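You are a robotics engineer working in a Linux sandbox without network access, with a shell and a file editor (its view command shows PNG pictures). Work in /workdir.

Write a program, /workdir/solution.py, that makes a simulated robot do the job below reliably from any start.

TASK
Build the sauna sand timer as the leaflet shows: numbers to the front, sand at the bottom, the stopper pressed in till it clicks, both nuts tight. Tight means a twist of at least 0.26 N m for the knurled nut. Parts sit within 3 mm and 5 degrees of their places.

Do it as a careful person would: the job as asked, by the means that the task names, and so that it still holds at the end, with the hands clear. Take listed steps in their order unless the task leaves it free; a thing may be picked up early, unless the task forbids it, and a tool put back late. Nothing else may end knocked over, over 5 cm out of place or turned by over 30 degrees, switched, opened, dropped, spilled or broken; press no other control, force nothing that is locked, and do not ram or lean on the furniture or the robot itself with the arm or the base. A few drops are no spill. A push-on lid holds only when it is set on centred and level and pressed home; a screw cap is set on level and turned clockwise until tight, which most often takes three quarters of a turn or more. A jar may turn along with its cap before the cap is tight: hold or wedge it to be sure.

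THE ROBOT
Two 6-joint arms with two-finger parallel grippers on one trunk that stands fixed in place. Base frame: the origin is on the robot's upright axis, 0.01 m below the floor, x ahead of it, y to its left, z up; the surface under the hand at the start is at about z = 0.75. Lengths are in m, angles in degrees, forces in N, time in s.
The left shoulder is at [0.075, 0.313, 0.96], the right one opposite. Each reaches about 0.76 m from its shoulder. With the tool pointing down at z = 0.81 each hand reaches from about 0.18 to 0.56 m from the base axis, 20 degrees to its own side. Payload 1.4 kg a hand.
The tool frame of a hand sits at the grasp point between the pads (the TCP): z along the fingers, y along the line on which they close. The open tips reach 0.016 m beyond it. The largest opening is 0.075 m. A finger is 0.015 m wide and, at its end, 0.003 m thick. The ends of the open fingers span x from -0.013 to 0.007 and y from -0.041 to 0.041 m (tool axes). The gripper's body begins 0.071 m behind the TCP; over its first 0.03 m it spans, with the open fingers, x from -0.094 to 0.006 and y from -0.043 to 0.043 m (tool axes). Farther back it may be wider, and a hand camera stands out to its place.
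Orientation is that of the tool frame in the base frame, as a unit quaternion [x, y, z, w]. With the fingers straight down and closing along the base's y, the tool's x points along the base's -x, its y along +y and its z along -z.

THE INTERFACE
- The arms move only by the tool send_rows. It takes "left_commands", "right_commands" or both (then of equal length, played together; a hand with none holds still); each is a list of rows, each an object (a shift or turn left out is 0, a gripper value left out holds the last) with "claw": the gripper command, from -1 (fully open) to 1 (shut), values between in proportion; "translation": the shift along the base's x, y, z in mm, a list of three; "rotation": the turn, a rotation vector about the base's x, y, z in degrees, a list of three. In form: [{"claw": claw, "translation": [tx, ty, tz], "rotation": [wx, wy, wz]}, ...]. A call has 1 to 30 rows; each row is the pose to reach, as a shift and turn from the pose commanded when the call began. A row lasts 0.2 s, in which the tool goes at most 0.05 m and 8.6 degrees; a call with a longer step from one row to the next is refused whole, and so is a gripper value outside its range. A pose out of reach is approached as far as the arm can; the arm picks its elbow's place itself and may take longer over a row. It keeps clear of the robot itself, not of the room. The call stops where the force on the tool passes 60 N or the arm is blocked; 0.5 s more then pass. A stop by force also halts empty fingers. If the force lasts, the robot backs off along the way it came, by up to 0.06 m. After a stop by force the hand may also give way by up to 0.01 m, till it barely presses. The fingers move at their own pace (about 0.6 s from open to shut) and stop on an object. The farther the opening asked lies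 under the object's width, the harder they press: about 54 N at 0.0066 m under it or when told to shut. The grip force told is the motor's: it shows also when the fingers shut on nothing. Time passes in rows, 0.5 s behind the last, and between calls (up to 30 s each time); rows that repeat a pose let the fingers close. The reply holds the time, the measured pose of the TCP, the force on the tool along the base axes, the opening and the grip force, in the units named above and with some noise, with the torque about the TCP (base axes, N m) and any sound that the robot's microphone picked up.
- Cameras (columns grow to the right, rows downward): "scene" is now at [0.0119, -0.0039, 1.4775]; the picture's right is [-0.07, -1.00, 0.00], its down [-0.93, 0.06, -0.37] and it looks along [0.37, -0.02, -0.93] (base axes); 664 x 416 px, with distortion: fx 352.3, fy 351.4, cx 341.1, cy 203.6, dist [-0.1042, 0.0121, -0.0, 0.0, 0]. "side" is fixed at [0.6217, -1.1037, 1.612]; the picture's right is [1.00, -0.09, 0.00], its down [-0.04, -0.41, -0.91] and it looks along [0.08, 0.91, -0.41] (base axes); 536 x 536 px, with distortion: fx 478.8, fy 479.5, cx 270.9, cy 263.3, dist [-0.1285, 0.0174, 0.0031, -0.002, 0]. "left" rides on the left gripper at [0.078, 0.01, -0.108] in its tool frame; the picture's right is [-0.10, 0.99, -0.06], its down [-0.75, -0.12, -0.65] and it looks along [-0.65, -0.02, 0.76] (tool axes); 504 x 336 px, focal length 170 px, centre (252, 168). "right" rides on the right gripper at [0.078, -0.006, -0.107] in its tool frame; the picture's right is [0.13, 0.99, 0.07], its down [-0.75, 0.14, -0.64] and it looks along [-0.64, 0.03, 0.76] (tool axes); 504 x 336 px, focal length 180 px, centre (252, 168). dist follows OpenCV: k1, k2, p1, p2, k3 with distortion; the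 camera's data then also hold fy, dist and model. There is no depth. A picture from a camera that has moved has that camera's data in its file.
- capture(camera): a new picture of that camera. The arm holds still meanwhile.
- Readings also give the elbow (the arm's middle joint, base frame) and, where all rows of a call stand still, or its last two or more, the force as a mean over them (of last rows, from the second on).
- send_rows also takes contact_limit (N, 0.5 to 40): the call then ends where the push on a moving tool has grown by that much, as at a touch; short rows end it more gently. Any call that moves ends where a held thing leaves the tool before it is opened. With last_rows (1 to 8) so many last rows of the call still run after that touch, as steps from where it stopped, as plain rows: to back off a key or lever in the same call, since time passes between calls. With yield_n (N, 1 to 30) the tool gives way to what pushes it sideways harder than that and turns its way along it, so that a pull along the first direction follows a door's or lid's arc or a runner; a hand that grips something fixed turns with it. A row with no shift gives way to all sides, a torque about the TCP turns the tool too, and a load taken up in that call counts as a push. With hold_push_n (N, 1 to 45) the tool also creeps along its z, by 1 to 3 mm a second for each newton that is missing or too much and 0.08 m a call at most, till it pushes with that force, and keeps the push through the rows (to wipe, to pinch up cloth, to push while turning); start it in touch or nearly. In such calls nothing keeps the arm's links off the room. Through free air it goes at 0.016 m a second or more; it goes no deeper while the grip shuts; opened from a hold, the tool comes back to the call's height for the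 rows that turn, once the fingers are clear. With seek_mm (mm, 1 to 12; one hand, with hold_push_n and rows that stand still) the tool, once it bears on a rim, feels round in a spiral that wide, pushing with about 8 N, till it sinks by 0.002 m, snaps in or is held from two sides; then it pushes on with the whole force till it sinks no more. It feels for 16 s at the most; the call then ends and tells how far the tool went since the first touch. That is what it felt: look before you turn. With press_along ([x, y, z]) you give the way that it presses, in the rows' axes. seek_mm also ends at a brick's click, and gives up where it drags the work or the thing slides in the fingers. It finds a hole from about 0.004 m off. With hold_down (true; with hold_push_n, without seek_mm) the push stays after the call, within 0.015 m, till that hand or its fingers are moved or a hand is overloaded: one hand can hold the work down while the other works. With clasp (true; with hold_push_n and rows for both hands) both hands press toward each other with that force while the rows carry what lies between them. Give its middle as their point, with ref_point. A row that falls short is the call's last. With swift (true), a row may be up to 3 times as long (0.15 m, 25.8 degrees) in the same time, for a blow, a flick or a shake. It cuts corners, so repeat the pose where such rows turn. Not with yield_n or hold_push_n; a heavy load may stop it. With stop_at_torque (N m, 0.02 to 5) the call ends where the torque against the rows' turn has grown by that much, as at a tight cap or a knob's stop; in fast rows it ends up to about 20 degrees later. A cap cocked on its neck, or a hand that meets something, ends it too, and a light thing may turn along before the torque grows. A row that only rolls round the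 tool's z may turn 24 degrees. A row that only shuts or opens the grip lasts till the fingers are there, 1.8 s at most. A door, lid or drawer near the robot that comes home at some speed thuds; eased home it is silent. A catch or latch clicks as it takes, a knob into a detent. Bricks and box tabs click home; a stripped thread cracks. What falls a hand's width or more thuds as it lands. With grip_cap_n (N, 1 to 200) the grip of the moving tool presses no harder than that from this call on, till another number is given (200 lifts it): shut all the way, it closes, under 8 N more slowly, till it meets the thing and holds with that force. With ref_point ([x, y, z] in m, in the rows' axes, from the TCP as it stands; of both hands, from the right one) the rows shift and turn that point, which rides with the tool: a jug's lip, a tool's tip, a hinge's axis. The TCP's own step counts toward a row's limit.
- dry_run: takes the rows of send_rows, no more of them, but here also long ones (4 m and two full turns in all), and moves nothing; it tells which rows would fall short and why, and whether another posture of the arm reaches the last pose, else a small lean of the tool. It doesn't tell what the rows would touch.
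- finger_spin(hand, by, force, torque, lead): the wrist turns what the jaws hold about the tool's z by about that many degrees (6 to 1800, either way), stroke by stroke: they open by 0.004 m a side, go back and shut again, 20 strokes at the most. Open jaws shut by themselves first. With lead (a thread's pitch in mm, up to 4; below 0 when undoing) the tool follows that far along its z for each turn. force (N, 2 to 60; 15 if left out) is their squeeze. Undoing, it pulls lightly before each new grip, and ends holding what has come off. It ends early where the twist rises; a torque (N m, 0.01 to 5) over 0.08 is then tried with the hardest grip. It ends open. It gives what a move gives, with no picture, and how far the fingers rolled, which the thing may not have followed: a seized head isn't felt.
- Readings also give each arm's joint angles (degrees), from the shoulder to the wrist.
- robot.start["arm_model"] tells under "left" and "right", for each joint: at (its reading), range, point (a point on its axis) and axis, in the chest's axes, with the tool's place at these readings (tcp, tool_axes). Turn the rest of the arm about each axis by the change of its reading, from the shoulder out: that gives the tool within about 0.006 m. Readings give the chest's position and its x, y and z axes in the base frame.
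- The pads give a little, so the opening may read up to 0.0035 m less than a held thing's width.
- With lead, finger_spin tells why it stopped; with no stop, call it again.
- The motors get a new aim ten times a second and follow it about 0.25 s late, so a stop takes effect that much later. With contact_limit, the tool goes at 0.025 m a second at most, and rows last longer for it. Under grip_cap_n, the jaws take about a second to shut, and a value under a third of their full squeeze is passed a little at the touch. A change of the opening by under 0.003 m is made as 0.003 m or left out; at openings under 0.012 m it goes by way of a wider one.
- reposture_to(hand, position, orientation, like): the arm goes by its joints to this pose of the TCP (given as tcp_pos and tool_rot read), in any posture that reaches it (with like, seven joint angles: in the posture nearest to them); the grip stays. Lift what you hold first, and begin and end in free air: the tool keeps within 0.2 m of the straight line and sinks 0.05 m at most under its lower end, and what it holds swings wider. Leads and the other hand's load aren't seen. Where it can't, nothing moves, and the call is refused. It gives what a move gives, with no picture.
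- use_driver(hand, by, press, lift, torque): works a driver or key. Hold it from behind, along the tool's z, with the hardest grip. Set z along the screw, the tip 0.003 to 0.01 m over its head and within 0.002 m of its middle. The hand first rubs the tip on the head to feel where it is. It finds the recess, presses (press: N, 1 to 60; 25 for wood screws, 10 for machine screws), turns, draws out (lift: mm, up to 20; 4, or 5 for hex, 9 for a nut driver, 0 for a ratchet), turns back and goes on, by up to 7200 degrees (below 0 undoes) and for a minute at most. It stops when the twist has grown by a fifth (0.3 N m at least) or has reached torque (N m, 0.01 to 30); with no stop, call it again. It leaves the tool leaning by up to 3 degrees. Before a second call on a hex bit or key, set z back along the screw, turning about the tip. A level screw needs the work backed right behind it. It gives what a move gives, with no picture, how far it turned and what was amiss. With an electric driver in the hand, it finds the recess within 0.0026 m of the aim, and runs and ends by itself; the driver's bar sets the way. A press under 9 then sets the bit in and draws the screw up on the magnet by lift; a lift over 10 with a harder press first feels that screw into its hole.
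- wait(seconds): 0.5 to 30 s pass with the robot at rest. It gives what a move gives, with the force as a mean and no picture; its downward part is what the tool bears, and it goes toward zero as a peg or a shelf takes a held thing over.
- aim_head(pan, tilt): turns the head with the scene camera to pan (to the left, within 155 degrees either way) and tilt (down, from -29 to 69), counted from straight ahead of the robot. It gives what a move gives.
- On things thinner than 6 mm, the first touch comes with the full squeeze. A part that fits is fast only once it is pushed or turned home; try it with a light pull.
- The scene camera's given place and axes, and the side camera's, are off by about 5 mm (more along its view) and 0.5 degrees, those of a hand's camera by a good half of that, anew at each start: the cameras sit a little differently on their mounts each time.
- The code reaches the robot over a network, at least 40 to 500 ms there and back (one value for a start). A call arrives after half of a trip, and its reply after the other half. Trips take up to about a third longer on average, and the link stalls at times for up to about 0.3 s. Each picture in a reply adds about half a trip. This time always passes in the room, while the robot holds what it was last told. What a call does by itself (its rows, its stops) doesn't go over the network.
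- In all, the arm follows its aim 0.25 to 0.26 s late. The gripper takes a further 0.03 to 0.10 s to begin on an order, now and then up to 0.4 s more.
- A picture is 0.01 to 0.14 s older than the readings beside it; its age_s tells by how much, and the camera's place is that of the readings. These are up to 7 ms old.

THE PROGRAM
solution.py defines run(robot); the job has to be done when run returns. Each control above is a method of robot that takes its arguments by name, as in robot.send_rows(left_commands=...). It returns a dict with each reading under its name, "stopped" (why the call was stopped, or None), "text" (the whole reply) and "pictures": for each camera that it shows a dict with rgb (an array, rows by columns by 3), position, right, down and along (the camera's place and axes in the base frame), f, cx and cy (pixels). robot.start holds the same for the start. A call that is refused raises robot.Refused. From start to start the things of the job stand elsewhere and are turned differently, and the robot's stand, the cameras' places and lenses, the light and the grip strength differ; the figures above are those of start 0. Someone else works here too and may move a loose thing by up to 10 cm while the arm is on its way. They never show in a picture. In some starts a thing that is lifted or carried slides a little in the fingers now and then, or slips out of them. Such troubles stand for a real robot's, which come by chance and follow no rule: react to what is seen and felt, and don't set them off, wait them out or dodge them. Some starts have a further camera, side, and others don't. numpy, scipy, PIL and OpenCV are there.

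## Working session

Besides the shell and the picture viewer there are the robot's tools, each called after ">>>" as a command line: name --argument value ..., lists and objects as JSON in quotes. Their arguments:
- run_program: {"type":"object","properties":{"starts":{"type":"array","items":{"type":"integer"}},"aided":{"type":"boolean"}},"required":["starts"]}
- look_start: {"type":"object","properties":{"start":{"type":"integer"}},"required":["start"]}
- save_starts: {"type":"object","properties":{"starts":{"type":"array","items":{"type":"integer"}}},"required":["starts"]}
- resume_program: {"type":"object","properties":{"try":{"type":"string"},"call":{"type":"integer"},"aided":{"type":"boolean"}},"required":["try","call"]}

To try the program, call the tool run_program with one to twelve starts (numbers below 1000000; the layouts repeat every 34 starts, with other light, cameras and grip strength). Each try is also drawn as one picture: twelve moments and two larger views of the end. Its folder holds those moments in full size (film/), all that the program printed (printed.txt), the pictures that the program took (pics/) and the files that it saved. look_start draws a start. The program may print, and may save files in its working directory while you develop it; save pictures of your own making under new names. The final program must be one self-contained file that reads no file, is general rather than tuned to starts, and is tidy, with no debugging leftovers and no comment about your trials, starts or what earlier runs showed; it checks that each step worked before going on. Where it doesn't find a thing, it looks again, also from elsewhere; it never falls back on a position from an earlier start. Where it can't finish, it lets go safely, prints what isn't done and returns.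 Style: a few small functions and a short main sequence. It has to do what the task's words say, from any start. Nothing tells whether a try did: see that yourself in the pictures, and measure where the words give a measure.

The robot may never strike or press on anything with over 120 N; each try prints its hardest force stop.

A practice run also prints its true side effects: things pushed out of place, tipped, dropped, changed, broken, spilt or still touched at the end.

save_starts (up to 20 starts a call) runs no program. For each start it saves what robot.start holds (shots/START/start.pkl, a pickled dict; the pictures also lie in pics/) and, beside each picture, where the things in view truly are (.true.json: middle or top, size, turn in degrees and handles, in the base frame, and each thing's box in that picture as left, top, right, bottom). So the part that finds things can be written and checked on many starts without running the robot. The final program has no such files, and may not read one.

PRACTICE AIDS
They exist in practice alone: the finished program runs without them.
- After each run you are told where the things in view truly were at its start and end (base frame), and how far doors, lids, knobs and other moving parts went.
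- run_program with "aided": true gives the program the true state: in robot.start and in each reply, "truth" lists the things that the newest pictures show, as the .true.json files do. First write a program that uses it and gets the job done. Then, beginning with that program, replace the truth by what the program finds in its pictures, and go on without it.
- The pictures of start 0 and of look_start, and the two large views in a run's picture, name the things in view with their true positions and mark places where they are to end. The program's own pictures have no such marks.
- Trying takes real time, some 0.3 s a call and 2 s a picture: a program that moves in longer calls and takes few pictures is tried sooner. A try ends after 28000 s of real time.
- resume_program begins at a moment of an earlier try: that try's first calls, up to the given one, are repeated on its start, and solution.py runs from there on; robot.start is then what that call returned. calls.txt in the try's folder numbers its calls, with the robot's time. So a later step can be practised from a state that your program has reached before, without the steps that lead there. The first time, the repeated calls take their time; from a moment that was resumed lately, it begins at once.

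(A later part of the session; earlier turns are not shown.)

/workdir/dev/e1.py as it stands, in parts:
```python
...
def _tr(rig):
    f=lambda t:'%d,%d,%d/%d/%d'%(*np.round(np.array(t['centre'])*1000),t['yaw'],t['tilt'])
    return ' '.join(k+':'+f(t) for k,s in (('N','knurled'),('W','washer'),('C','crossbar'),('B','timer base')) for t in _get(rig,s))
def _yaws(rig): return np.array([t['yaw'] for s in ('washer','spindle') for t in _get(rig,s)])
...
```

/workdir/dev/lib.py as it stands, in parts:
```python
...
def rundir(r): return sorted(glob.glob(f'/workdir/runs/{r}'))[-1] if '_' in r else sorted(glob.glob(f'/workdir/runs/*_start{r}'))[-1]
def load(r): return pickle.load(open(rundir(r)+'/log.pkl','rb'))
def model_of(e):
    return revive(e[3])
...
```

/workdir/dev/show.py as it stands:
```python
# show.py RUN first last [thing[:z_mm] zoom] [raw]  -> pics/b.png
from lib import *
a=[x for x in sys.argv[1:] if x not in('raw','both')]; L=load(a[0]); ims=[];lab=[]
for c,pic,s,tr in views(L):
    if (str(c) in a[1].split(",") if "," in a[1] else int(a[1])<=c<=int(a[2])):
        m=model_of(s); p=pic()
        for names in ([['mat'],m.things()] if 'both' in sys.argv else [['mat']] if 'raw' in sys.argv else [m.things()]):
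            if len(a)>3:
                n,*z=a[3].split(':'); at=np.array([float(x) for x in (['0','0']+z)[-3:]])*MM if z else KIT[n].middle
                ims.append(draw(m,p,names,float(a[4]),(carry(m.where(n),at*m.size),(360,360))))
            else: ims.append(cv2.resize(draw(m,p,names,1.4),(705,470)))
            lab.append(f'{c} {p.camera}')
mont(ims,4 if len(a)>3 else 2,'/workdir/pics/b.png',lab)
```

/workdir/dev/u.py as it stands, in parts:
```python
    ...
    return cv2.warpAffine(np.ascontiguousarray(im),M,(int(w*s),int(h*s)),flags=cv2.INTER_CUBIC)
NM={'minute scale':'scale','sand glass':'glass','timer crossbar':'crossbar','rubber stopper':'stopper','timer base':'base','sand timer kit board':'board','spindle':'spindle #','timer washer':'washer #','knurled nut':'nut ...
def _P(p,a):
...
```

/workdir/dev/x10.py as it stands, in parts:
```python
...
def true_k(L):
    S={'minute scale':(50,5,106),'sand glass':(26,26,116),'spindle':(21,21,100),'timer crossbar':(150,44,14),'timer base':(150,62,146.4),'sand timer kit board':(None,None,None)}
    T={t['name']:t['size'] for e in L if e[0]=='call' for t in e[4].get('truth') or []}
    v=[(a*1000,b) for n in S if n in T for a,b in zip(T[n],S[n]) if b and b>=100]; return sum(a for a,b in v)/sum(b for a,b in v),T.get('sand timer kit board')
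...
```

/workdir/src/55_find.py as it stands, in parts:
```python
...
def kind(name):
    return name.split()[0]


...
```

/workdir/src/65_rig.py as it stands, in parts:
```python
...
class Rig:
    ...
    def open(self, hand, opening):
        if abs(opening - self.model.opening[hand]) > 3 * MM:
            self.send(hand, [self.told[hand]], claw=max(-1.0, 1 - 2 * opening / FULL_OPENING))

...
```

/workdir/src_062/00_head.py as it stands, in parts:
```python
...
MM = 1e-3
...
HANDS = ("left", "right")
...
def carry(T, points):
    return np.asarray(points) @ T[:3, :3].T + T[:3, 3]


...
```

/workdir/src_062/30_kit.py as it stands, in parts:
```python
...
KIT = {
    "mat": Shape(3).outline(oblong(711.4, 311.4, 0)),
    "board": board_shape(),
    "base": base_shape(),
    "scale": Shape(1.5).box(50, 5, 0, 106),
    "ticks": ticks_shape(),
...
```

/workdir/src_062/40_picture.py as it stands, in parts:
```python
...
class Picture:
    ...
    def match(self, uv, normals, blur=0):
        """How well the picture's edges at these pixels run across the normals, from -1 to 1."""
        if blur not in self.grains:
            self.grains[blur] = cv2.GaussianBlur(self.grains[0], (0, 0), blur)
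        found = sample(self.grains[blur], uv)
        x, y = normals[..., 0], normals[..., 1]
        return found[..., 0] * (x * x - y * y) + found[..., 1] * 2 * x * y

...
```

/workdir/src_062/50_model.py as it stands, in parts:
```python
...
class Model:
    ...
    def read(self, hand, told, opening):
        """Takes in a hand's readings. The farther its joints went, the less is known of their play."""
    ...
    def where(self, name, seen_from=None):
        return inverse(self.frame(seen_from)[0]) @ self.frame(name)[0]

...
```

```bash
cd /workdir; grep -v -E "trial|confirm|settle|lower" runs/064_start235/log.txt | sed -n '/^\[125\] held/,$p' | head -48 | cut -c1-130; echo; grep -v -E "trial|confirm|settle|lower" runs/064_start204/log.txt | sed -n '/^\[59\]/,/^\[93\]/p' | cut -c1-130; grep -E "^\[(46|50|70)\]" runs/064_start230/log.txt; grep -n "def ticks(" -A32 src/50_model.py
```

```text
[125] held (-1.3 0.1 0.8) (-0.9 -1.0 0.2) at (0.3 -0.9 14.1)
[125] sight scale 0.67 0.66 85.15 82.7
[125] sight scale 0.67 0.64 85.15 81.35
[126] tap (0.0 0.0 0.0) (0.2 0.1 2.3) (-0.1 -0.1 0.1) (0.5 -1.0 0.2)
[132] TRUE scale [0.551, -0.115, 0.801] 0
[133] sight scale 0.76 0.75 84.94 84.46
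[133] placed True (-0.0 20.3 8.2) (0.3 -0.4) base (-0.1 31.6 0.0)
[133] > read_scale
[133] > come_close scale
[137] sight scale 0.65 0.68 34.39 35.89
[137] marks [20] 0
[137] > back_off
[141] > mount scale 5.4 min
[146] > search_for scale
[158] > locate scale
[158] < locate scale True
[158] > read_scale
[158] > come_close scale
[162] sight scale 0.37 0.5 36.0 51.6
[162] SHIFTED scale (-5.8 1.2 0.0) (2.4 -5.6 -4.5)
[162] marks [19] 0
[162] > take scale
[162] ! take scale no hand can take the scale to its place
[162] ! mount scale no hand can take the scale to its place
[162] > back_off
[164] > mount scale 7.0 min
[168] > search_for scale
[178] > locate scale
[178] < locate scale True
[178] > read_scale
[178] > come_close scale
[181] sight scale 0.11 0.21 4.65 8.35
[181] ! read_scale the scale is no longer there
[181] ! mount scale the scale is no longer there
[181] > back_off
[183] > mount scale 8.2 min
[186] > search_for scale
[198] > locate scale
[198] < locate scale True
[198] > read_scale
[198] > come_close scale
[202] STRAYED 0.59 0.59 (-1.8 0.8 -1.6)
[202] STRAYED 0.59 0.58 (-1.8 0.8 -1.6)
[202] sight scale 0.27 0.31 21.78 24.68
[202] ! read_scale the scale is no longer there
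[202] ! mount scale the scale is no longer there
[202] > back_off
[204] > mount scale 9.5 min

[59] TRUE scale [0.509, 0.098, 0.823] 0
[60] sight scale 0.55 0.55 63.89 64.8
[60] placed True (-0.2 19.8 7.3) (0.3 0.0) base (-0.0 32.9 0.0)
[60] > read_scale
[60] > come_close scale
[63] sight scale 0.46 0.47 19.23 19.87
[63] marks [15] 0
[63] > back_off
[67] > mount scale 2.5 min
[73] > search_for scale
[85] > locate scale
[85] < locate scale True
[85] > read_scale
[85] > come_close scale
[89] sight scale 0.64 0.65 68.7 68.65
[89] marks [] 0
[89] > read_scale
[89] > come_close scale
[92] sight scale 0.62 0.51 67.88 49.97
[92] marks [30] 1
[92] > straighten scale 3.8 min
[92] > come_close scale
[95] leans 5.3:11 2.0:14 3.1:20 0.1:58 -0.9:20 -4.0:12 -6.9:10
[95] lean -0.25 0.7
[95] > mount glass 4.0 min
[99] > take glass
[99] grip glass left 0.96 0.96 25.67 50.0
[103] sight glass 0.51 0.49 43.76 41.88
[106] sight glass 0.52 0.51 47.75 47.25
[108] width 25.67 25.3 15.7
[109] lifted (-2.8 -0.4 35.5) (-0.1 0.8 -0.0) (-0.8 -0.2 -1.2)
[111] TRUE scale [0.514, 0.099, 0.822] 6
[111] held (-1.2 -0.7 -1.0) (0.5 -0.4 -0.4) at (-187.4 57.1 29.7)
[111] sight glass 0.53 0.55 56.77 56.54
[111] sight glass 0.53 0.57 56.77 58.42
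[111] spin 0.96
[111] > insert glass
[113] view 2.79
[119] held (-1.5 0.2 -0.7) (-0.2 -1.1 0.3) at (-2.0 -0.7 19.7)
[119] sight glass 0.52 0.52 79.33 79.71
[119] sight glass 0.52 0.53 79.33 81.07
[123] held (-1.8 -0.1 -1.2) (0.1 -1.5 -0.0) at (0.2 0.7 19.1)
[123] sight glass 0.52 0.51 81.17 79.17
[123] sight glass 0.52 0.51 81.17 77.56
[124] tap (0.0 0.0 0.0) (0.9 1.6 1.8) (0.1 -0.1 -0.1) (1.8 -0.8 0.4)
[131] sight glass 0.44 0.43 54.37 54.01
[131] placed True (-0.1 -2.6 6.3) (0.1 -0.0) base (0.1 33.2 0.0)
[131] > mount spindle 1 5.7 min
[136] > take spindle 1
[136] grip spindle 1 left 0.99 0.99 20.73 50.0
[140] sight spindle 1 0.67 0.68 53.79 54.26
[143] sight spindle 1 0.69 0.71 53.66 55.33
[145] width 20.73 19.3 25.7
[146] lifted (-1.4 -0.1 39.5) (0.0 0.1 -0.0) (-0.3 -0.3 -1.0)
[148] held (1.2 0.2 -0.2) (-0.1 0.4 0.1) at (-263.0 -76.9 19.9)
[148] sight spindle 1 0.51 0.5 37.06 37.02
[148] sight spindle 1 0.51 0.51 37.06 37.2
[148] spin 0.99
[148] > insert spindle 1
[149] view 3.62
[155] held (1.1 0.2 -1.0) (-0.1 0.3 0.1) at (-1.5 -0.7 128.5)
[155] sight spindle 1 0.61 0.62 64.97 65.73
[155] sight spindle 1 0.61 0.61 64.97 64.28
[159] held (1.1 0.2 -1.0) (-0.1 0.3 0.1) at (-0.9 -0.1 130.1)
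[159] sight spindle 1 0.63 0.63 66.15 67.06
[159] sight spindle 1 0.63 0.65 66.15 68.43
[160] tap (0.0 0.0 0.0) (-1.4 0.2 -0.3) (0.3 0.1 -0.2) (0.2 -0.6 1.3)
[172] sight spindle 1 0.62 0.63 70.83 71.29
[172] placed True (56.5 -3.5 19.2) (-0.1 0.1) base (0.6 33.2 0.0)
[172] > mount spindle 2 7.5 min
[178] > take spindle 2
[178] grip spindle 2 left 0.99 0.99 20.74 50.0
[181] sight spindle 2 0.73 0.72 56.83 56.63
[184] sight spindle 2 0.73 0.74 56.48 56.11
[186] width 20.74 20.0 21.1
[187] lifted (-0.3 0.3 39.0) (0.1 -0.2 0.0) (-0.7 -0.1 -1.0)
[189] held (0.6 -0.4 -0.2) (-0.1 0.4 -0.0) at (-245.9 -87.6 19.4)
[189] sight spindle 2 0.56 0.53 42.11 40.64
[189] sight spindle 2 0.56 0.56 42.11 43.07
[189] spin 0.99
[189] > insert spindle 2
[191] view 3.61
[197] held (0.8 -0.2 -0.7) (-0.2 0.6 0.2) at (-2.0 -1.1 131.2)
[197] sight spindle 2 0.56 0.58 60.73 62.71
[197] sight spindle 2 0.56 0.58 60.73 62.45
[201] held (0.9 -0.1 -0.9) (-0.3 0.9 0.2) at (0.6 -0.3 129.2)
[201] sight spindle 2 0.51 0.54 56.0 58.93
[201] sight spindle 2 0.51 0.51 56.0 56.17
[202] tap (0.0 0.0 0.0) (1.2 -0.1 2.6) (-0.0 -0.3 -0.2) (0.1 0.0 3.8)
[203] tap (-0.6 0.5 0.0) (1.8 -0.0 2.7) (-0.2 -0.6 0.0) (0.1 0.9 3.1)
[204] tap (0.1 -1.1 0.0) (0.9 -1.2 2.5) (0.0 -0.1 0.2) (-0.8 1.2 3.8)
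[205] tap (0.8 1.1 0.0) (1.9 1.2 2.4) (-0.1 -0.6 0.1) (-0.7 0.2 2.9)
[206] tap (-1.6 -0.3 0.0) (-0.0 -0.5 2.4) (0.1 -0.4 0.1) (-0.3 1.2 4.1)
[207] tap (1.5 -1.0 0.0) (2.7 -0.9 2.5) (0.0 -0.5 -0.2) (0.2 0.5 2.2)
[211] held (1.1 -0.1 -0.9) (-0.3 0.9 0.2) at (-0.2 1.1 134.0)
[211] sight spindle 2 0.58 0.58 63.1 62.69
[211] sight spindle 2 0.58 0.59 63.1 63.66
[212] tap (-0.0 0.0 0.0) (0.8 0.1 2.4) (0.1 -0.3 0.1) (0.4 1.0 3.0)
[213] tap (-0.4 -0.7 0.0) (0.5 -1.3 2.5) (-0.0 -0.4 -0.0) (0.2 0.4 2.1)
[214] tap (1.1 0.4 0.0) (1.0 0.8 2.5) (0.1 -0.2 -0.0) (-0.8 0.7 1.2)
[216] tap (-1.3 0.5 0.0) (-0.7 1.0 0.5) (0.0 -0.4 0.1) (0.8 -0.4 0.5)
[219] STUCK 102.8 (-0.7 0.0 4.3)
[235] TRUE scale [0.513, 0.099, 0.822] 6
[236] sight spindle 2 0.6 0.61 68.92 70.43
[236] placed True (-56.3 -3.6 19.8) (0.1 -0.1) base (-0.4 32.7 0.0)
[236] > mount crossbar 10.6 min
[241] > take crossbar
[241] grip crossbar left 0.5 0.5 45.44 50.3
[246] sight crossbar 0.8 0.82 94.08 96.29
[249] sight crossbar 0.77 0.79 80.23 82.2
[252] width 45.44 45.1 32.5
[253] lifted (-3.1 2.3 29.9) (0.8 0.9 0.0) (-1.5 0.8 -1.2)
[255] held (-0.9 0.3 -0.1) (0.4 -0.2 -0.0) at (217.7 43.4 -81.8)
[255] sight crossbar 0.65 0.66 67.32 68.11
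[255] sight crossbar 0.65 0.66 67.32 68.0
[255] spin 0.82
[255] > insert crossbar
[257] view 3.52
[262] held (-0.9 0.3 0.3) (0.4 0.0 -0.1) at (-1.4 -1.2 33.8)
[262] sight crossbar 0.65 0.65 116.3 117.17
[262] sight crossbar 0.65 0.65 116.3 116.37
[266] held (-1.0 0.3 0.5) (0.4 0.1 -0.2) at (0.4 -0.2 29.0)
[266] sight crossbar 0.65 0.66 119.72 120.74
[266] sight crossbar 0.65 0.67 119.72 123.6
[267] tap (0.0 0.0 0.0) (-0.3 -0.3 -0.7) (-0.1 0.2 -0.2) (0.5 0.4 0.1)
[275] sight crossbar 0.71 0.7 162.04 160.09
[275] placed True (0.4 -2.3 120.2) (0.1 -0.2) base (-0.5 32.9 0.0)
[275] > mount stopper 12.1 min
[280] > take stopper
[280] grip stopper left 0.95 0.95 33.59 60.0
[285] sight stopper 0.84 0.84 29.56 29.86
[288] sight stopper 0.74 0.75 29.7 30.12
[290] width 33.59 30.8 25.5
[291] lifted (-1.3 -0.0 35.4) (0.2 0.3 -0.0) (0.7 -1.1 -0.7)
[293] held (-1.2 0.3 0.7) (-0.1 -0.7 0.1) at (161.3 -54.6 -91.2)
[293] sight stopper 0.53 0.63 18.12 19.42
[293] sight stopper 0.53 0.61 18.12 19.47
[293] spin 0.99
[293] > insert stopper
[294] view 3.22
[299] held (0.2 0.7 -0.6) (0.3 0.2 -0.2) at (-0.8 -1.9 15.2)
[299] sight stopper 0.49 0.46 29.74 28.36
[299] sight stopper 0.49 0.48 29.74 29.45
[303] held (0.3 0.7 -0.7) (-0.0 0.1 0.0) at (-0.2 0.2 11.9)
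[303] sight stopper 0.42 0.35 24.3 21.5
[303] sight stopper 0.42 0.36 24.3 22.38
[304] tap (0.0 0.0 0.0) (-0.3 -0.1 -0.4) (0.1 0.1 0.0) (1.0 -0.4 0.5)
[310] sight stopper 0.84 0.86 45.73 47.26
[310] placed True (0.3 -2.9 127.9) (0.6 0.6) base (-0.6 32.7 0.0)
[310] > press stopper
[318] sight stopper 0.82 0.8 26.51 26.03
[321]  press 4 (-1.2 0.4 5.6) (0.1 -1.2 0.5)
[322]  press 8 (-2.7 0.9 7.5) (-0.5 -1.3 -0.5)
[323] TEXT ['heard: snap']
[323]  press 12 (-1.4 0.2 14.5) (-0.7 -1.1 -2.0)
[325] > mount washer 1 14.0 min
[328] > take washer 1
[328] grip washer 1 left 0.85 0.85 23.72 48.0
[333] sight washer 1 0.75 0.78 25.0 26.51
[336] sight washer 1 0.78 0.78 24.15 24.74
[339] width 23.72 21.9 15.6
[340] lifted (-0.6 -0.7 36.3) (0.2 0.2 -0.1) (0.8 -0.4 -0.9)
[342] held (0.1 0.1 0.3) (-0.1 -1.0 0.0) at (292.7 -29.7 -89.7)
[342] sight washer 1 0.83 0.84 23.26 23.82
[342] sight washer 1 0.83 0.83 23.26 23.16
[342] spin 1.0
[342] > insert washer 1
[344] view 1.89
[350] held (1.1 0.2 0.3) (0.1 -1.5 -0.1) at (-0.2 -1.2 21.1)
[350] sight washer 1 0.59 0.51 24.25 17.18
[350] sight washer 1 0.59 0.5 24.25 16.52
[354] held (1.1 0.2 0.2) (0.0 -2.0 -0.0) at (0.9 0.4 17.1)
[354] sight washer 1 0.59 0.59 24.82 24.67
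[354] sight washer 1 0.59 0.4 24.82 14.69
[355] tap (0.0 0.0 0.0) (-0.2 0.3 -0.6) (0.1 0.1 0.0) (-0.2 0.1 0.9)
[361] sight washer 1 0.68 0.68 32.94 28.38
[361] placed True (-56.2 -2.9 134.0) (-0.4 -0.9) base (-0.7 32.9 0.0)
[361] > mount washer 2 15.1 min
[366] > take washer 2
[366] grip washer 2 right 0.91 0.91 23.73 54.0
[370] sight washer 2 0.73 0.82 21.88 25.26
[373] sight washer 2 0.72 0.8 20.21 23.03
[375] width 23.73 23.0 16.1
[376] lifted (-1.3 0.1 38.3) (0.0 0.3 0.0) (1.5 0.4 -1.8)
[378] held (0.7 -0.4 0.3) (0.1 -0.5 -0.1) at (252.7 -31.4 -86.2)
[378] sight washer 2 0.63 0.48 17.38 11.87
[378] sight washer 2 0.63 0.63 17.38 17.53
[378] spin 1.0
[378] > insert washer 2
[379] view 1.61
[385] held (0.3 -0.3 1.0) (-0.0 0.0 0.0) at (0.7 0.5 16.1)
[385] sight washer 2 0.45 0.46 16.05 9.37
[385] sight washer 2 0.45 0.26 16.05 6.8
[391] held (0.4 -0.3 0.8) (0.2 0.1 -0.2) at (0.5 -1.0 15.7)
[391] sight washer 2 0.5 0.3 17.77 7.53
[391] sight washer 2 0.5 0.29 17.77 9.48
[392] tap (0.0 0.0 0.0) (-0.1 0.3 0.3) (0.1 -0.2 0.1) (0.9 1.2 0.9)
[398] sight washer 2 0.56 0.54 24.13 23.36
[398] placed True (56.0 -2.7 134.1) (-0.1 -0.2) base (-0.3 32.7 0.0)
[398] > mount nut 1 16.3 min
[404] > take nut 1
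[404] grip nut 1 left 0.83 0.83 25.72 42.0
[410] sight nut 1 0.75 0.73 20.48 20.25
[413] sight nut 1 0.71 0.7 19.21 18.65
[416] width 25.72 25.1 26.2
[418] lifted (-7.7 7.3 57.7) (2.4 2.0 0.0) (-1.8 2.6 -1.4)
[420] held (-0.3 0.4 0.2) (-0.1 0.3 0.1) at (334.7 -93.7 -79.4)
[420] sight nut 1 0.71 0.74 18.43 16.79
[420] sight nut 1 0.71 0.72 18.43 16.59
[420] spin 0.99
[420] > insert nut 1
[422] view 2.15
[428] held (-0.1 0.1 -0.1) (0.1 0.6 0.0) at (1.7 -3.4 14.2)
[428] sight nut 1 0.67 0.69 23.86 24.46
[428] sight nut 1 0.67 0.69 23.86 24.48
[432] held (-0.1 0.0 -0.1) (-0.1 0.6 0.2) at (0.4 -0.4 12.7)
[432] sight nut 1 0.65 0.64 23.0 23.77
[432] sight nut 1 0.65 0.63 23.0 24.59
[433] tap (0.0 0.0 0.0) (0.5 -0.0 1.5) (-0.1 0.2 0.0) (-0.5 0.2 2.2)
[434] turned (0.5 -0.9 6.8) (-1.6 0.6 1.5)
[435] pull 3 (0.7 -0.2 1.5) (-0.4 -0.6 -1.2)
[436] pull 4 (0.8 -0.3 1.7) (-0.2 0.2 -2.4)
[437] pull 5 (1.0 -0.4 1.9) (-1.7 0.8 -3.2)
[438] pull 6 (1.1 -0.4 2.0) (-0.1 -0.5 -6.6)
[444] sight nut 1 0.59 0.59 26.4 26.59
[444] placed True (-56.3 -2.9 146.4) (-0.4 0.1) base (-0.1 32.9 0.0)
[444] > mount washer 2 18.4 min
[444] > come_close washer 2
[447] sight washer 2 0.72 0.75 29.43 30.42
[447] > mount nut 1 18.4 min
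[447] > tighten nut 1 18.4 min
[447] stroke left 168 74.0
[454] sight nut 1 0.61 0.62 16.12 16.48
[454]  nut (-56.2 -2.9 146.3)
[458] TEXT ['stopped in row 5 (left hand): the torque grew by the amount asked; the commanded pose is now the measured one']
[462] TRUE scale [0.514, 0.099, 0.822] 6
[462] sight nut 1 0.67 0.67 18.57 18.74
[462]  nut (-56.2 -2.9 146.0)
[465]  wind -0.02 (3.3 -0.9 5.5) (4.0 0.1 20.2)
[466]  wind 0.04 (-0.2 0.5 4.4) (3.3 0.1 20.1)
[467]  wind -0.04 (1.2 -0.1 5.9) (3.4 -0.0 20.1)
[468]  wind -0.01 (1.7 -0.3 4.8) (3.5 -0.2 20.1)
[468] wound 1 False 0.01 0.05 146.02
[473]  turned -0.0 (0.3 1.1 4.5) (-0.9 -0.2 -0.1)
[474]  turned 0.02 (-2.8 0.8 0.3) (-0.2 1.1 -0.6)
[479] sight nut 1 0.65 0.66 18.1 18.38
[479]  nut (-56.2 -2.9 145.7)
[482] TEXT ['stopped in row 6 (left hand): the torque grew by the amount asked; the commanded pose is now the measured one']
[486] sight nut 1 0.68 0.67 18.6 18.52
[486]  nut (-56.2 -2.9 145.5)
[489]  wind 0.01 (1.0 1.0 5.0) (3.2 0.3 18.9)
[490]  wind -0.04 (-0.2 1.1 3.8) (3.0 0.7 18.7)
[491]  wind 0.03 (1.1 1.1 5.1) (3.3 0.8 18.6)
[492]  wind -0.0 (1.1 0.1 5.1) (3.2 0.5 18.6)
[492] wound 4 False 0.01 0.04 145.53
[497]  turned 0.04 (-0.9 1.8 5.4) (-0.8 -0.7 -0.4)
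[498]  turned 0.03 (-3.2 1.7 1.5) (0.1 0.7 -0.7)
[503] sight nut 1 0.68 0.68 18.98 19.07
[503]  nut (-56.2 -2.8 144.9)
[506]  turned 0.08 (-1.0 1.0 5.6) (-1.4 -1.0 -0.3)
[507]  turned 0.05 (-0.7 0.7 1.3) (0.5 1.1 -0.3)
[513]  turned 0.04 (0.5 0.3 5.9) (-1.5 -0.2 -0.8)
[514]  turned 0.06 (-3.0 1.6 1.7) (0.2 1.0 -1.1)
[520]  turned 0.06 (0.0 -0.3 3.6) (-1.1 0.1 -0.9)
[521]  turned 0.02 (-2.5 1.5 1.6) (0.2 0.7 -1.4)
[526] TRUE scale [0.514, 0.098, 0.822] 6
[526] sight nut 1 0.57 0.58 15.82 16.23
[526]  nut (-56.2 -2.8 143.4)
[530]  turned 0.06 (2.7 -0.4 4.2) (-1.6 -0.5 -0.4)
[531]  turned 0.05 (-0.4 0.7 3.2) (0.2 1.3 -0.6)
[538]  turned 0.03 (1.4 0.8 5.0) (-1.6 -0.5 -0.8)
[539]  turned 0.04 (-3.9 1.3 1.4) (0.2 1.2 -1.2)
[545]  turned 0.03 (3.0 0.7 6.1) (-1.7 -1.3 -0.5)
[546]  turned 0.01 (-0.5 0.0 2.0) (-0.5 0.4 -1.0)
[551] sight nut 1 0.58 0.59 16.34 16.56
[551]  nut (-56.2 -2.8 141.9)
[554]  turned -0.01 (-0.7 0.7 2.6) (-1.2 -0.8 -0.6)
[555]  turned -0.04 (-0.6 1.1 1.2) (-0.4 -0.3 -0.8)
[561] TEXT ['stopped in row 7 (left hand): the torque grew by the amount asked; the commanded pose is now the measured one']
[565] sight nut 1 0.56 0.55 15.06 14.87
[565]  nut (-56.1 -2.7 141.0)
[568]  wind -0.02 (1.3 1.4 3.7) (3.5 -0.0 19.3)
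[569]  wind 0.0 (1.7 -1.6 5.2) (3.3 0.3 19.5)
[570]  wind 0.01 (0.9 1.0 5.1) (3.2 0.4 19.8)
[571]  wind -0.02 (1.1 0.2 6.5) (3.2 0.5 19.7)
[571] wound 14 False 0.01 0.03 141.03
[575] sight nut 1 0.54 0.56 15.14 15.58
[575]  nut (-56.1 -2.7 141.1)
[578]  turned 0.06 (2.5 -0.4 5.7) (-1.9 -0.5 -0.2)
[579]  turned 0.04 (-1.0 0.7 2.0) (-0.4 0.9 -0.7)
[585]  turned 0.08 (0.3 0.2 5.8) (-1.3 0.0 -0.7)
[586]  turned 0.03 (-3.4 1.3 1.6) (1.0 2.1 -1.1)
[592]  turned 0.01 (-0.2 0.6 2.6) (-1.1 -1.3 -0.7)
[593]  turned 0.01 (-1.8 0.7 1.6) (-0.1 0.7 -1.2)
[598] sight nut 1 0.54 0.54 14.81 14.87
[598]  nut (-56.1 -2.7 139.5)
[601]  turned 0.04 (-0.4 1.0 3.1) (-1.4 -0.7 -0.8)
[602]  turned 0.13 (-3.9 1.3 0.7) (-0.2 0.9 -1.2)
[608]  turned 0.58 (0.8 -0.3 1.9) (1.7 -2.1 -0.8)
[612] sight nut 1 0.51 0.53 14.32 14.8
[612]  nut (-56.1 -2.7 139.0)
[615]  wind 0.5 (0.4 -1.0 6.7) (2.8 -0.3 19.5)
[616]  wind 0.77 (1.8 -1.4 6.3) (2.1 -0.1 19.9)
[616] wound 20 True 0.63 0.03 138.95
[618] > mount washer 2 29.5 min
[618] > come_close washer 2
[622] sight washer 2 0.83 0.83 37.9 38.34
[622] > mount nut 2 29.6 min
[626] > take nut 2
[626] grip nut 2 left 0.91 0.91 25.73 54.0
[631] sight nut 2 0.77 0.77 21.2 21.2
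[634] sight nut 2 0.76 0.76 21.01 21.16
[637] width 25.73 24.8 21.0
[638] lifted (-2.8 2.4 31.0) (1.1 1.0 0.2) (-0.4 1.0 -1.1)
[640] held (-0.9 -0.7 0.0) (0.1 -0.8 -0.1) at (190.7 -117.0 -106.6)
[640] sight nut 2 0.59 0.61 15.83 15.13
[640] sight nut 2 0.59 0.61 15.83 15.16
[640] spin 0.99
[640] > insert nut 2
[642] view 2.15
[647] held (-0.1 -1.0 -0.5) (-0.1 -0.4 0.1) at (0.2 -2.3 14.6)
[647] sight nut 2 0.52 0.51 19.07 18.92
[647] sight nut 2 0.52 0.51 19.07 18.49
[651] held (-0.0 -0.9 -0.7) (0.2 -0.2 -0.1) at (-0.0 -0.1 12.6)
[651] sight nut 2 0.52 0.52 18.65 18.75
[651] sight nut 2 0.52 0.53 18.65 19.23
[652] tap (0.0 0.0 0.0) (-0.4 -0.2 1.7) (-0.1 0.2 0.1) (-0.3 -0.3 1.6)
[653] turned (0.8 -1.1 7.5) (0.1 0.4 2.3)
[654] pull 3 (0.4 -0.2 1.4) (0.0 0.7 -3.5)
[655] pull 4 (0.4 -0.1 1.6) (0.0 -0.3 -4.7)
[661] sight nut 2 0.67 0.67 30.05 30.05
[661] placed True (55.9 -2.8 146.4) (-0.2 -0.2) base (0.4 32.8 0.0)
[661] > tighten nut 2 31.0 min
[661] stroke left 144 50.0
[667] sight nut 2 0.72 0.73 19.83 19.91
[667]  nut (56.0 -2.7 146.2)
[672]  turned 0.04 (-0.4 1.2 3.5) (-0.5 -0.4 -0.7)
[673]  turned 0.03 (1.0 -0.3 2.8) (-0.4 -0.7 -0.3)
[679] TEXT ['stopped in row 3 (left hand): the torque grew by the amount asked; the commanded pose is now the measured one']
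[683] sight nut 2 0.74 0.75 20.43 20.49
[683]  nut (56.0 -2.7 145.5)
[686]  wind -0.02 (1.7 -0.1 6.2) (6.2 -0.3 16.2)
[687]  wind 0.01 (0.1 -1.4 5.6) (5.8 0.3 16.3)
[688]  wind 0.02 (1.0 -0.5 5.0) (6.3 -0.3 15.5)
[689]  wind 0.02 (-0.3 0.0 5.5) (5.8 -0.1 15.6)
[689] wound 2 False 0.02 0.04 145.45
[693] sight nut 2 0.77 0.77 21.46 21.53
[693]  nut (56.0 -2.7 145.4)
[696]  turned 0.04 (0.2 0.1 4.4) (-1.4 -0.4 -1.3)
[697]  turned 0.07 (-2.3 0.8 1.9) (-0.6 0.7 -1.2)
[703]  turned 0.07 (0.3 0.0 4.5) (-1.0 -0.4 -1.0)
[704]  turned 0.03 (-1.3 -0.7 2.0) (-0.8 -0.1 -1.1)
[710]  turned 0.03 (0.8 -0.5 4.7) (-0.5 -0.4 -1.4)
[711]  turned 0.03 (-3.7 1.5 0.2) (-0.1 0.1 -1.1)
[716] sight nut 2 0.78 0.78 21.8 21.74
[716]  nut (56.0 -2.7 144.0)
[720]  turned 0.02 (-0.7 0.7 5.0) (-1.5 -1.0 -1.3)
[721]  turned 0.04 (-4.3 2.4 1.5) (-0.6 0.4 -1.0)
[728]  turned 0.04 (1.1 -0.3 4.8) (-0.5 -0.3 -1.1)
[729]  turned 0.04 (-3.5 1.5 1.3) (-0.4 0.3 -0.9)
[735]  turned 0.08 (1.6 -0.4 4.5) (-1.4 -1.0 -1.1)
[736]  turned 0.08 (-4.8 0.9 1.9) (-0.5 -0.2 -1.2)
[741] sight nut 2 0.79 0.8 22.21 22.33
[741]  nut (56.0 -2.6 142.5)
[745]  turned 0.05 (0.0 1.1 3.0) (-1.1 -0.6 -0.9)
[746]  turned 0.05 (-1.9 2.0 2.6) (-0.4 0.6 -0.8)
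[752]  turned 0.01 (-0.9 0.2 4.4) (-1.1 -1.5 -1.3)
[753]  turned 0.05 (-3.5 1.6 1.2) (-0.3 0.2 -1.3)
[759]  turned 0.01 (0.0 0.2 4.7) (-0.5 -0.5 -1.3)
[760]  turned 0.07 (-2.9 1.6 1.6) (-0.3 0.3 -0.9)
[765] sight nut 2 0.79 0.79 22.19 22.16
[765]  nut (55.9 -2.6 141.3)
[768]  turned 0.09 (1.8 -0.4 3.1) (-0.7 -1.2 -0.5)
[769]  turned 0.01 (-2.5 -0.3 3.3) (-0.9 -0.1 -0.4)
[776]  turned 0.11 (1.5 -0.4 4.6) (-0.4 -0.4 -1.0)
[777]  turned 0.05 (-3.1 1.8 1.6) (-0.2 -0.1 -1.0)
[784]  turned 0.02 (2.4 -1.6 3.7) (-1.3 -2.1 -0.9)
[785]  turned 0.08 (-2.7 0.9 2.4) (-1.0 -0.3 -1.2)
[790] sight nut 2 0.79 0.78 21.9 21.85
[790]  nut (55.9 -2.6 139.8)
[793]  turned 0.06 (-0.6 0.5 5.0) (-0.5 -0.3 -0.9)
[794]  turned 0.04 (-3.1 0.8 1.6) (-0.1 0.4 -0.8)
[800]  turned 0.03 (1.0 -0.3 4.2) (-1.7 -1.7 -1.5)
[801]  turned 0.07 (-2.2 1.3 1.9) (-0.9 0.3 -1.2)
[807]  turned 0.03 (-0.4 1.0 5.0) (-0.3 -0.5 -1.2)
[808]  turned 0.06 (-1.5 0.3 2.3) (-0.5 0.0 -0.9)
[813] sight nut 2 0.77 0.77 21.61 21.63
[813]  nut (55.9 -2.6 138.6)
[816]  turned 0.32 (-0.1 -1.5 3.7) (0.9 -1.2 -1.4)
[820] sight nut 2 0.77 0.77 21.59 21.15
[820]  nut (55.9 -2.6 138.5)
[823]  wind 0.76 (3.5 -4.4 5.8) (6.9 -0.1 18.0)
[824]  wind 0.65 (1.7 -3.7 6.0) (6.7 0.3 17.8)
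[824] wound 19 True 0.7 0.05 138.5
[826] > mount scale 40.2 min
[826] > straighten scale 40.2 min
[826] > come_close scale
[830] leans 5.5:56 5.8:60 1.1:24 1.1:23 0.3:9 -5.8:13 -3.1:13
[830] lean 4.65 0.74
[830] > prod_scale
[830] prod 0.99 right (-1.0 0.2 0.0) (32.5 8.3 74.2)
[838]  prod 15.0 (1.4 15.5 -16.4) (2.9 0.6 -1.8)
[839]  prod 9.0 (0.9 9.9 -2.8) (3.1 1.1 -2.0)
[840]  prod 6.0 (0.2 6.5 -1.8) (2.6 1.1 -1.1)
[841]  prod 4.0 (-0.8 5.0 0.3) (1.6 0.5 -0.8)
[843] TRUE scale [0.513, 0.098, 0.823] 4
[843] leans 6.6:9 3.9:21 3.8:21 3.7:21 3.2:21 -4.2:3 -5.3:10
[843] lean 3.39 0.82
[844]  prod 3.0 (-0.4 2.8 0.6) (3.1 0.9 -1.8)
[846] TRUE scale [0.511, 0.098, 0.823] 3
[846] leans 6.9:6 2.6:22 2.4:22 2.3:22 2.1:22 -3.6:1 -5.6:13
[846] lean 2.1 0.81
[847]  prod 2.0 (-0.1 2.6 -0.3) (1.6 0.7 -1.8)
[849] leans 6.9:6 2.5:23 2.4:22 2.3:23 2.1:22 -4.0:2 -5.5:12
[849] lean 2.2 0.82
[850]  prod 1.0 (0.2 1.2 1.0) (1.7 0.9 -1.2)
[852] TRUE scale [0.51, 0.098, 0.823] 2
[852] leans 7.2:5 1.6:22 1.4:22 1.4:22 1.3:22 -3.4:1 -6.2:11
[852] lean 1.3 0.83
[853]  prod 0.0 (0.3 0.5 0.3) (2.4 0.9 -0.9)
[855] TRUE scale [0.51, 0.098, 0.823] 1
[855] leans 7.3:7 0.8:23 0.8:23 0.7:23 0.6:23 -2.9:6 -6.4:13
[855] lean 0.65 0.82
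[856] > come_close scale
[860] leans 6.1:22 4.5:29 0.7:42 0.7:42 0.7:42 -4.8:27 -7.9:22
[860] lean 0.27 0.65
[862] cpu 104
[46] held (-2.2 -1.4 0.0) (0.1 -0.6 -0.3) at (0.8 1.9 19.8)
[46] sight scale 0.69 0.69 28.6 28.06
[46] sight scale 0.69 0.69 28.6 28.1
[50] held (-5.3 -1.4 1.9) (0.0 -2.1 0.0) at (4.3 -0.7 14.4)
[50] sight scale 0.37 0.24 15.54 5.79
[50] sight scale 0.37 0.65 15.54 31.28
[50] SHIFTED scale (0.4 0.0 -16.4) (-0.0 2.0 0.0)
[70] held (-2.7 -0.2 2.0) (0.4 -0.8 -0.2) at (2.8 -0.1 20.0)
[70] sight scale 0.58 0.63 19.93 21.05
[70] sight scale 0.58 0.64 19.93 21.38
233:    def ticks(self, pictures, least=5):
234-        """The scale's ticks in those pictures that show them, at more than so many points."""
235-        return [o for o in self.outlines(pictures, ["ticks"])
236-                if len(o.uv) > least and np.percentile(o.picture.line_across(o.uv, o.normals)[1], 30) > 0.4]
237-
238-    def pixels(self, outline, directions):
239-        """Where an outline's points show now, and how each estimate moves them along the directions."""
240-        picture = outline.picture
241-        (camera, camera_motion), (T, motion) = self.camera_frame(picture), self.frame(outline.name)
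242-        points = carry(T, outline.points * self.scale_of(outline.name))
243-        seen = carry(inverse(camera), points)
244-        uv = picture.project(seen)
245-        slopes = np.column_stack([((picture.project(seen + axis * 1e-6) - uv) * directions).sum(1) * 1e6
246-                                  for axis in camera[:3, :3]])
247-        rows = np.hstack([slopes, np.cross(points, slopes)]) @ (motion - camera_motion)
248-        if outline.name in KIT:
249-            rows[:, self.slots["size"]] = (slopes @ T[:3, :3] * outline.points).sum(1, keepdims=True)
250-        return uv, rows
251-
252-    def shift(self, values, step):
253-        """Sets the estimates to these values, changed by the step."""
254-        self.values = {name: value + step[self.slots[name]] if value.ndim == 1
255-                       else value @ from_step(step[self.slots[name]]) for name, value in values.items()}
256-
257-    def evidence(self, outline, edges, blur):
258-        """The normal equations that pull an outline onto the picture's edges near it."""
259-        offsets, strengths = edges
260-        uv, rows = self.pixels(outline, outline.normals)
261-        misses = offsets - ((uv - outline.uv) * outline.normals).sum(1, keepdims=True)
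262-        pulls = strengths * np.exp(-0.5 * (misses / blur) ** 2)
263-        miss = (pulls * misses).sum(1) / (pulls.sum(1) + 1e-9)
264-        weights = pulls.sum(1) / (pulls.sum(1) + 0.15) / max(blur / 2, EDGE_NOISE) ** 2
265-        # Blur and light shift and swell a whole outline a little, which says nothing of its place.
```

```bash
cd /workdir/dev; export OMP_NUM_THREADS=1 OPENBLAS_NUM_THREADS=1; python show.py 064_start230 "45,46,49,50," 0 "scale" 2 both
```

```text
(no output)
```

View /workdir/pics/b.png

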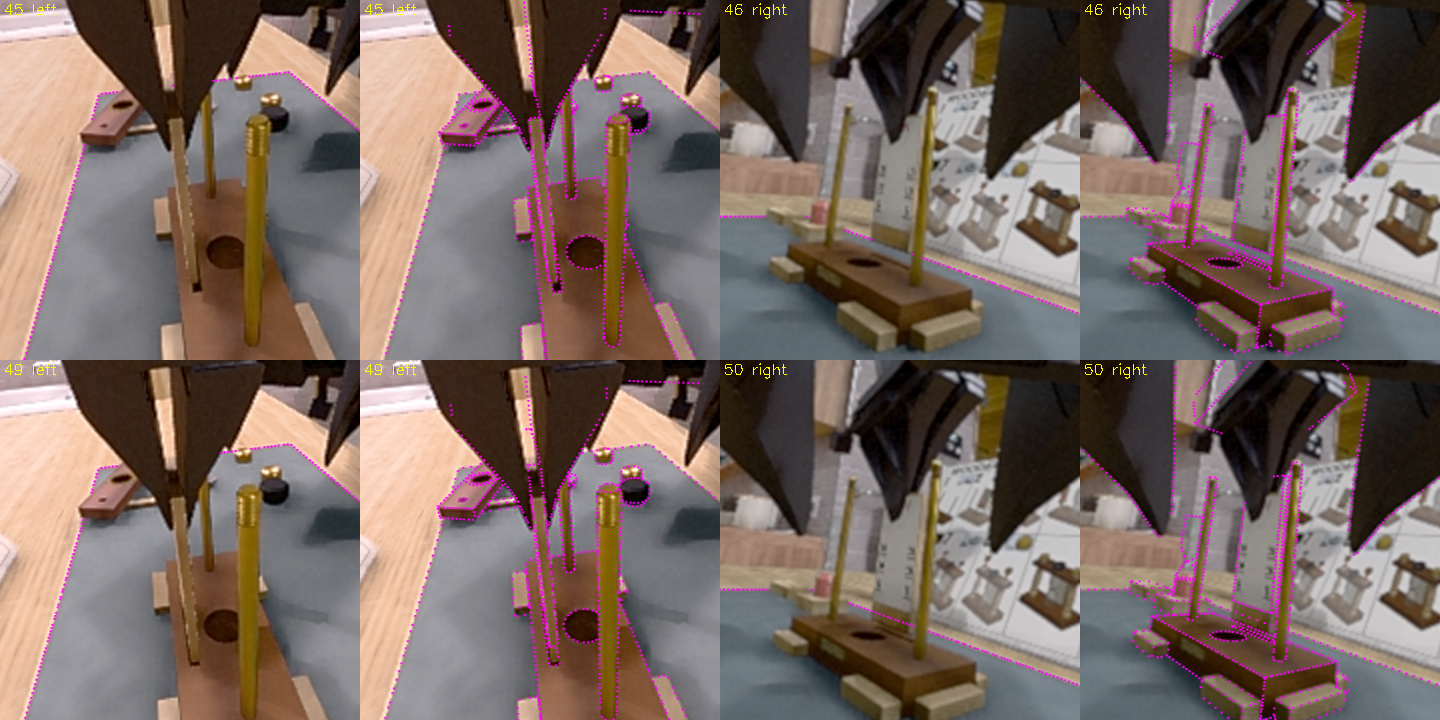

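```bash
cd /workdir/dev; export OMP_NUM_THREADS=1 OPENBLAS_NUM_THREADS=1; cat t_fh.py; sed -n 1,112p ../src/55_find.py
```

```text
from lib import *
import lib
np.set_printoptions(precision=1,suppress=True,linewidth=200)
lib.say=lambda *a: a[0] in os.environ.get('SAY','SHIFTED') and print('    ',*[round(x,2) if isinstance(x,float) else x for x in a])
for f in sys.argv[2:]: exec(f,vars(lib))
for r in sys.argv[1].split():
    L=load(r); n=0
    for c,cams,tr in looks(L):
        rig=rig_for_look(L,c); m=rig.model; h=m.parents.get('scale')
        if h not in HANDS or m.opening[h]>0.01: continue
        n+=1
        if n>7: break
        lib.look_in_hand(rig,'scale',cams); T=m.where('scale'); t=tr['minute scale']
        print(r,c,len(cams),'yaw err %.1f'%((heading(T)/DEG-t['yaw']+90)%180-90),'tilt %.1f'%(np.arccos(T[2,2])/DEG),t['tilt'],(carry(T,KIT['scale'].middle*m.size)-t['centre'])/MM)
# ---------------------------------------------------------------- finding things in pictures

# Red over green, blue over green and brightness, as logarithms and against the mat: mean and spread.
COLOURS = {
    "scale": ((0.28, -0.3, 0.1), (0.16, 0.33, 0.6)),
    "glass": ((0.62, -0.3, -0.2), (0.18, 0.3, 0.5)),
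    "spindle": ((0.35, -0.5, 0.1), (0.12, 0.3, 0.5)),
    "crossbar": ((0.45, -0.27, -0.3), (0.15, 0.2, 0.5)),
    "stopper": ((0.13, 0.02, -0.95), (0.1, 0.12, 0.45)),
    "washer": ((0.11, 0.0, 0.5), (0.07, 0.1, 0.45)),
    "nut": ((0.3, -0.85, 0.0), (0.12, 0.3, 0.5)),
}
# How well the outline of a part matches at the least where it really is.
CLEAR = {"scale": 0.4, "glass": 0.22, "spindle": 0.4, "crossbar": 0.45, "stopper": 0.5, "washer": 0.45,
         "nut": 0.45, "base": 0.45}


def kind(name):
    return name.split()[0]


def grid(half_x, half_y, step):
    x, y = (np.arange(-(half // step), half // step + 1) * step for half in (half_x, half_y))
    return np.stack(np.meshgrid(x, y, [0.0]), -1).reshape(-1, 3)


def shown(model, picture, name, points):
    """The pixels of those points, given in a thing's frame, that the picture shows."""
    camera, points = model.camera_frame(picture)[0], carry(model.where(name), points)
    seen = carry(inverse(camera), points)
    uv = picture.project(seen)
    return uv[picture.shows(uv) & (seen[:, 2] > 0) & ~model.hidden(camera[:3, 3], points)]


def edge_lengths(model, pictures, name):
    """How much of a thing's outline the pictures bear out, and how much of it should show."""
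    found = expected = 0
    for o in model.outlines(pictures, [name]):
        shares = 1 / np.exp(-0.5 * ((o.uv[:, None] - o.uv) ** 2).sum(2) / 1.5 ** 2).sum(1)
        found, expected = found + shares @ o.picture.match(o.uv, o.normals), expected + shares.sum()
    return found, expected


def sighting(model, pictures, name):
    """How well a thing's edges show where it is thought to be; NaN if it is out of sight."""
    found, expected = edge_lengths(model, pictures, name)
    return found / expected if expected > 4 else np.nan


def is_seen(model, pictures, name):
    return sighting(model, pictures, name) > CLEAR[kind(name)]


def is_gone(model, pictures, name):
    return sighting(model, pictures, name) < min(0.6 * CLEAR[kind(name)], 0.24)


def find_mat(model, picture):
    """A camera's first fit, which may start far off: by the mat's colour, then by its edges."""
    rough, step = model.copy(), 0
    for blurs in ((14, 8, 4, 2), (6, 4, 2, 1.5), (4, 3, 2, 1.5)):
        step = step + rough.search([picture], ["mat"], Picture.mat_edge, blurs)
        rough.shift(model.values, step)
        rough.spread = rough.spread / 5
    names = [name for name in KIT if name in model.values]
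    model.fit([picture], names, step=step + rough.search([picture], names))


def fitted(model, picture, names):
    """A copy of the model fitted to those things that are still there, and how well the board and base then show."""
    step, rough, trial = model.search([picture], names), model.copy(), model.copy()
    rough.shift(model.values, step)
    there = [o.name for o in rough.outlines([picture], names) if picture.match(o.uv, o.normals, 1.0).mean() > 0.15]
    if there:
        trial.fit([picture], there, step=step)
    found, expected = np.sum([edge_lengths(trial, [picture], name) for name in ("board", "base")], 0)
    return (found + 30) / (expected + 40), trial


def align(model, picture, unsure=()):
    """Fits the model to all that the picture shows. If that goes badly, the hand may have strayed unusually far."""
    names = [name for name in KIT if name in model.values and name not in unsure]
    names += [name for name, (hand, _) in FINGERS.items() if hand == picture.camera]
    trials, loose = [fitted(model, picture, names)], model.copy()
    while picture.camera in HANDS and len(trials) < 3 and trials[-1][0] < 0.6:
        loose.loosen(picture.camera + " stray", 3 * len(trials) * STRAY)
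        loose.loosen(picture.camera + " play", JOINT_PLAY)
        score, trial = fitted(loose, picture, names)
        trials.append((score - 0.06, trial))
        say('STRAYED', trials[0][0], score, trial.values[picture.camera + " stray"] / MM)
    model.adopt(max(trials, key=score_of)[1])
    mat = shown(model, picture, "board", grid(0.32, 0.135, 0.015))
    if len(mat) > 50:
        model.mat_tint[picture.camera] = np.median(sample(picture.tint, mat), 0)


def refit(model, pictures, name, doubts):
    """A copy of the model with a thing that may have shifted by so much fitted anew."""
    trial = model.copy()
    trial.unsettle(name, doubts)
    trial.fit(pictures, [name], step=trial.search(pictures, [name]))
    return trial


def likeness(model, picture, name, level):
    """Per pixel, from 0 to 1, how like the part's colour it is, where nothing else above a level accounts for that."""
    mean, spread = np.array(COLOURS[kind(name)], np.float32)
    like = np.exp(-0.5 * (((picture.tint - model.mat_tint[picture.camera] - mean) / spread) ** 2).sum(2))
    unexplained, board = np.ones_like(like), inverse(model.camera_frame(picture)[0]) @ model.where("board")
    for other in set(KIT) & set(model.values) - {name, "board"}:
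        T = model.where(other, "board")
        for corners in (carry(T, corners * model.size) for corners, _ in KIT[other].solids):
```

```bash
cd /workdir/dev; export OMP_NUM_THREADS=1 OPENBLAS_NUM_THREADS=1; cat > t_shift.py <<'E'
from lib import *
np.set_printoptions(precision=1,suppress=True,linewidth=200)
NM={'scale':'minute scale','glass':'sand glass','spindle':'spindle','crossbar':'timer crossbar','stopper':'rubber stopper','washer':'timer washer','nut':'knurled nut'}
for d in sorted(glob.glob('/workdir/runs/06[0-4]*')):
    txt=open(d+'/log.txt').read().split('\n'); ev=[]
    for i,l in enumerate(txt):
        m=re.match(r'\[(\d+)\] SHIFTED (.*?) \(',l)
        if m and any(x.startswith(f'[{m[1]}] held') for x in txt[i-5:i]): ev.append((int(m[1]),m[2],l[l.index('('):],' '.join(txt[i-1].split()[-4:])))
    if not ev: continue
    L=pickle.load(open(d+'/log.pkl','rb')); C={e[1]:e for e in L if e[0]=='call'}
    for c,n,l,s in ev[:6]:
        m=model_of(next(x for x in L if x[0]=='snap' and x[1]>=c and x[2] in('send','end')))
        tr=C[c][4].get('truth') or []; b=[t for t in tr if t['name']=='timer base']
        off=carry(m.where('base'),KIT['base'].middle*m.size)-b[0]['centre'] if b else 0
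        e=min([(carry(m.where(n),KIT[n].middle*m.size)-t['centre']-off)/MM for t in tr if t['name']==NM[kind(n)]],key=np.linalg.norm,default=None)
        print(d[14:],c,n,'w%.0f'%(m.opening[m.parents[n]]/MM) if m.parents[n] in HANDS else '-',1+(C[c-1][2]=='capture'),l,s,'err',e)
E
python t_shift.py
```

```text
060_start114 84 scale w48 2 (0.3 0.1 -1.9) (-0.3 1.5 -0.3) 0.64 0.76 72.1 85.43 err [-0.5 -2.5 -0.9]
060_start114 300 crossbar w13 1 (-3.1 -1.0 13.5) (-3.5 -3.6 -3.3) 0.34 0.45 70.35 83.84 err [6.6 1.9 2.4]
060_start114 319 crossbar w7 2 (1.5 1.8 -7.5) (-0.5 4.9 1.5) 0.45 0.75 113.64 194.42 err [ 1.3 -1.6  0.5]
060_start114 526 nut 1 w24 1 (-18.1 0.2 -4.4) (-1.3 5.5 0.9) 0.67 0.78 16.59 20.33 err [ 7.1 -9.5 15.3]
060_start114 535 nut 1 w24 2 (19.5 -0.0 5.6) (0.5 -5.2 -0.3) 0.2 0.61 8.25 23.05 err [-0.4 -0.   0.5]
060_start37 38 spindle 1 w17 1 (13.6 -0.1 1.5) (-0.4 -0.2 0.0) 0.44 0.52 23.8 35.54 err [ 3.4  3.6 -1.5]
060_start37 38 spindle 1 w17 1 (-1.2 -0.9 21.0) (1.1 -0.7 -0.1) 0.52 0.7 35.54 43.04 err [ 3.4  3.6 -1.5]
062_start226 217 scale w49 1 (-4.4 0.8 7.4) (-4.3 -4.2 -3.7) 0.37 0.67 31.13 54.56 err [-1.7 -2.1 -1.8]
063_start204 144 scale w4 2 (-16.5 -2.0 3.8) (1.2 -9.9 -0.6) 0.39 0.62 46.17 65.69 err [-1.5 -1.1  0.4]
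063_start214 116 scale w48 2 (3.9 -0.0 -2.3) (-4.8 1.0 -1.8) 0.53 0.71 83.13 128.0 err [-0.   0.3  0.4]
063_start225 116 scale w49 2 (2.6 -0.1 1.4) (1.6 -0.8 0.6) 0.56 0.72 79.97 106.24 err [ 0.1 -1.1  0.2]
064_start212 607 nut 2 w24 1 (-16.3 0.4 -1.9) (0.3 10.3 0.1) 0.35 0.68 7.27 14.4 err [-8.5  3.6 62.7]
064_start228 49 scale w4 2 (-5.6 -0.1 -1.8) (-0.1 -7.4 -0.2) 0.55 0.66 18.24 24.49 err [-0.5  1.1  3. ]
064_start229 223 spindle 1 w18 1 (14.1 0.2 16.2) (0.2 0.6 0.5) 0.39 0.72 27.92 59.34 err [ 2.  -1.8 -1. ]
064_start230 50 scale w4 2 (0.4 0.0 -16.4) (-0.0 2.0 0.0) 0.37 0.65 15.54 31.28 err [-0.5  0.6 15. ]
064_start231 131 scale w47 2 (5.1 -0.7 -6.4) (1.6 0.9 0.3) 0.47 0.68 68.57 102.7 err [-0.5 -0.2  0.5]
064_start233 443 nut 1 w23 1 (-0.8 -0.6 -4.8) (0.4 -13.9 -1.1) 0.5 0.65 10.76 16.79 err [0.5 6.1 3.7]
064_start233 450 nut 1 w23 2 (-1.2 -0.0 1.8) (1.0 14.8 -0.5) 0.28 0.55 10.41 18.23 err [-0.9 -0.1 -0.2]
```

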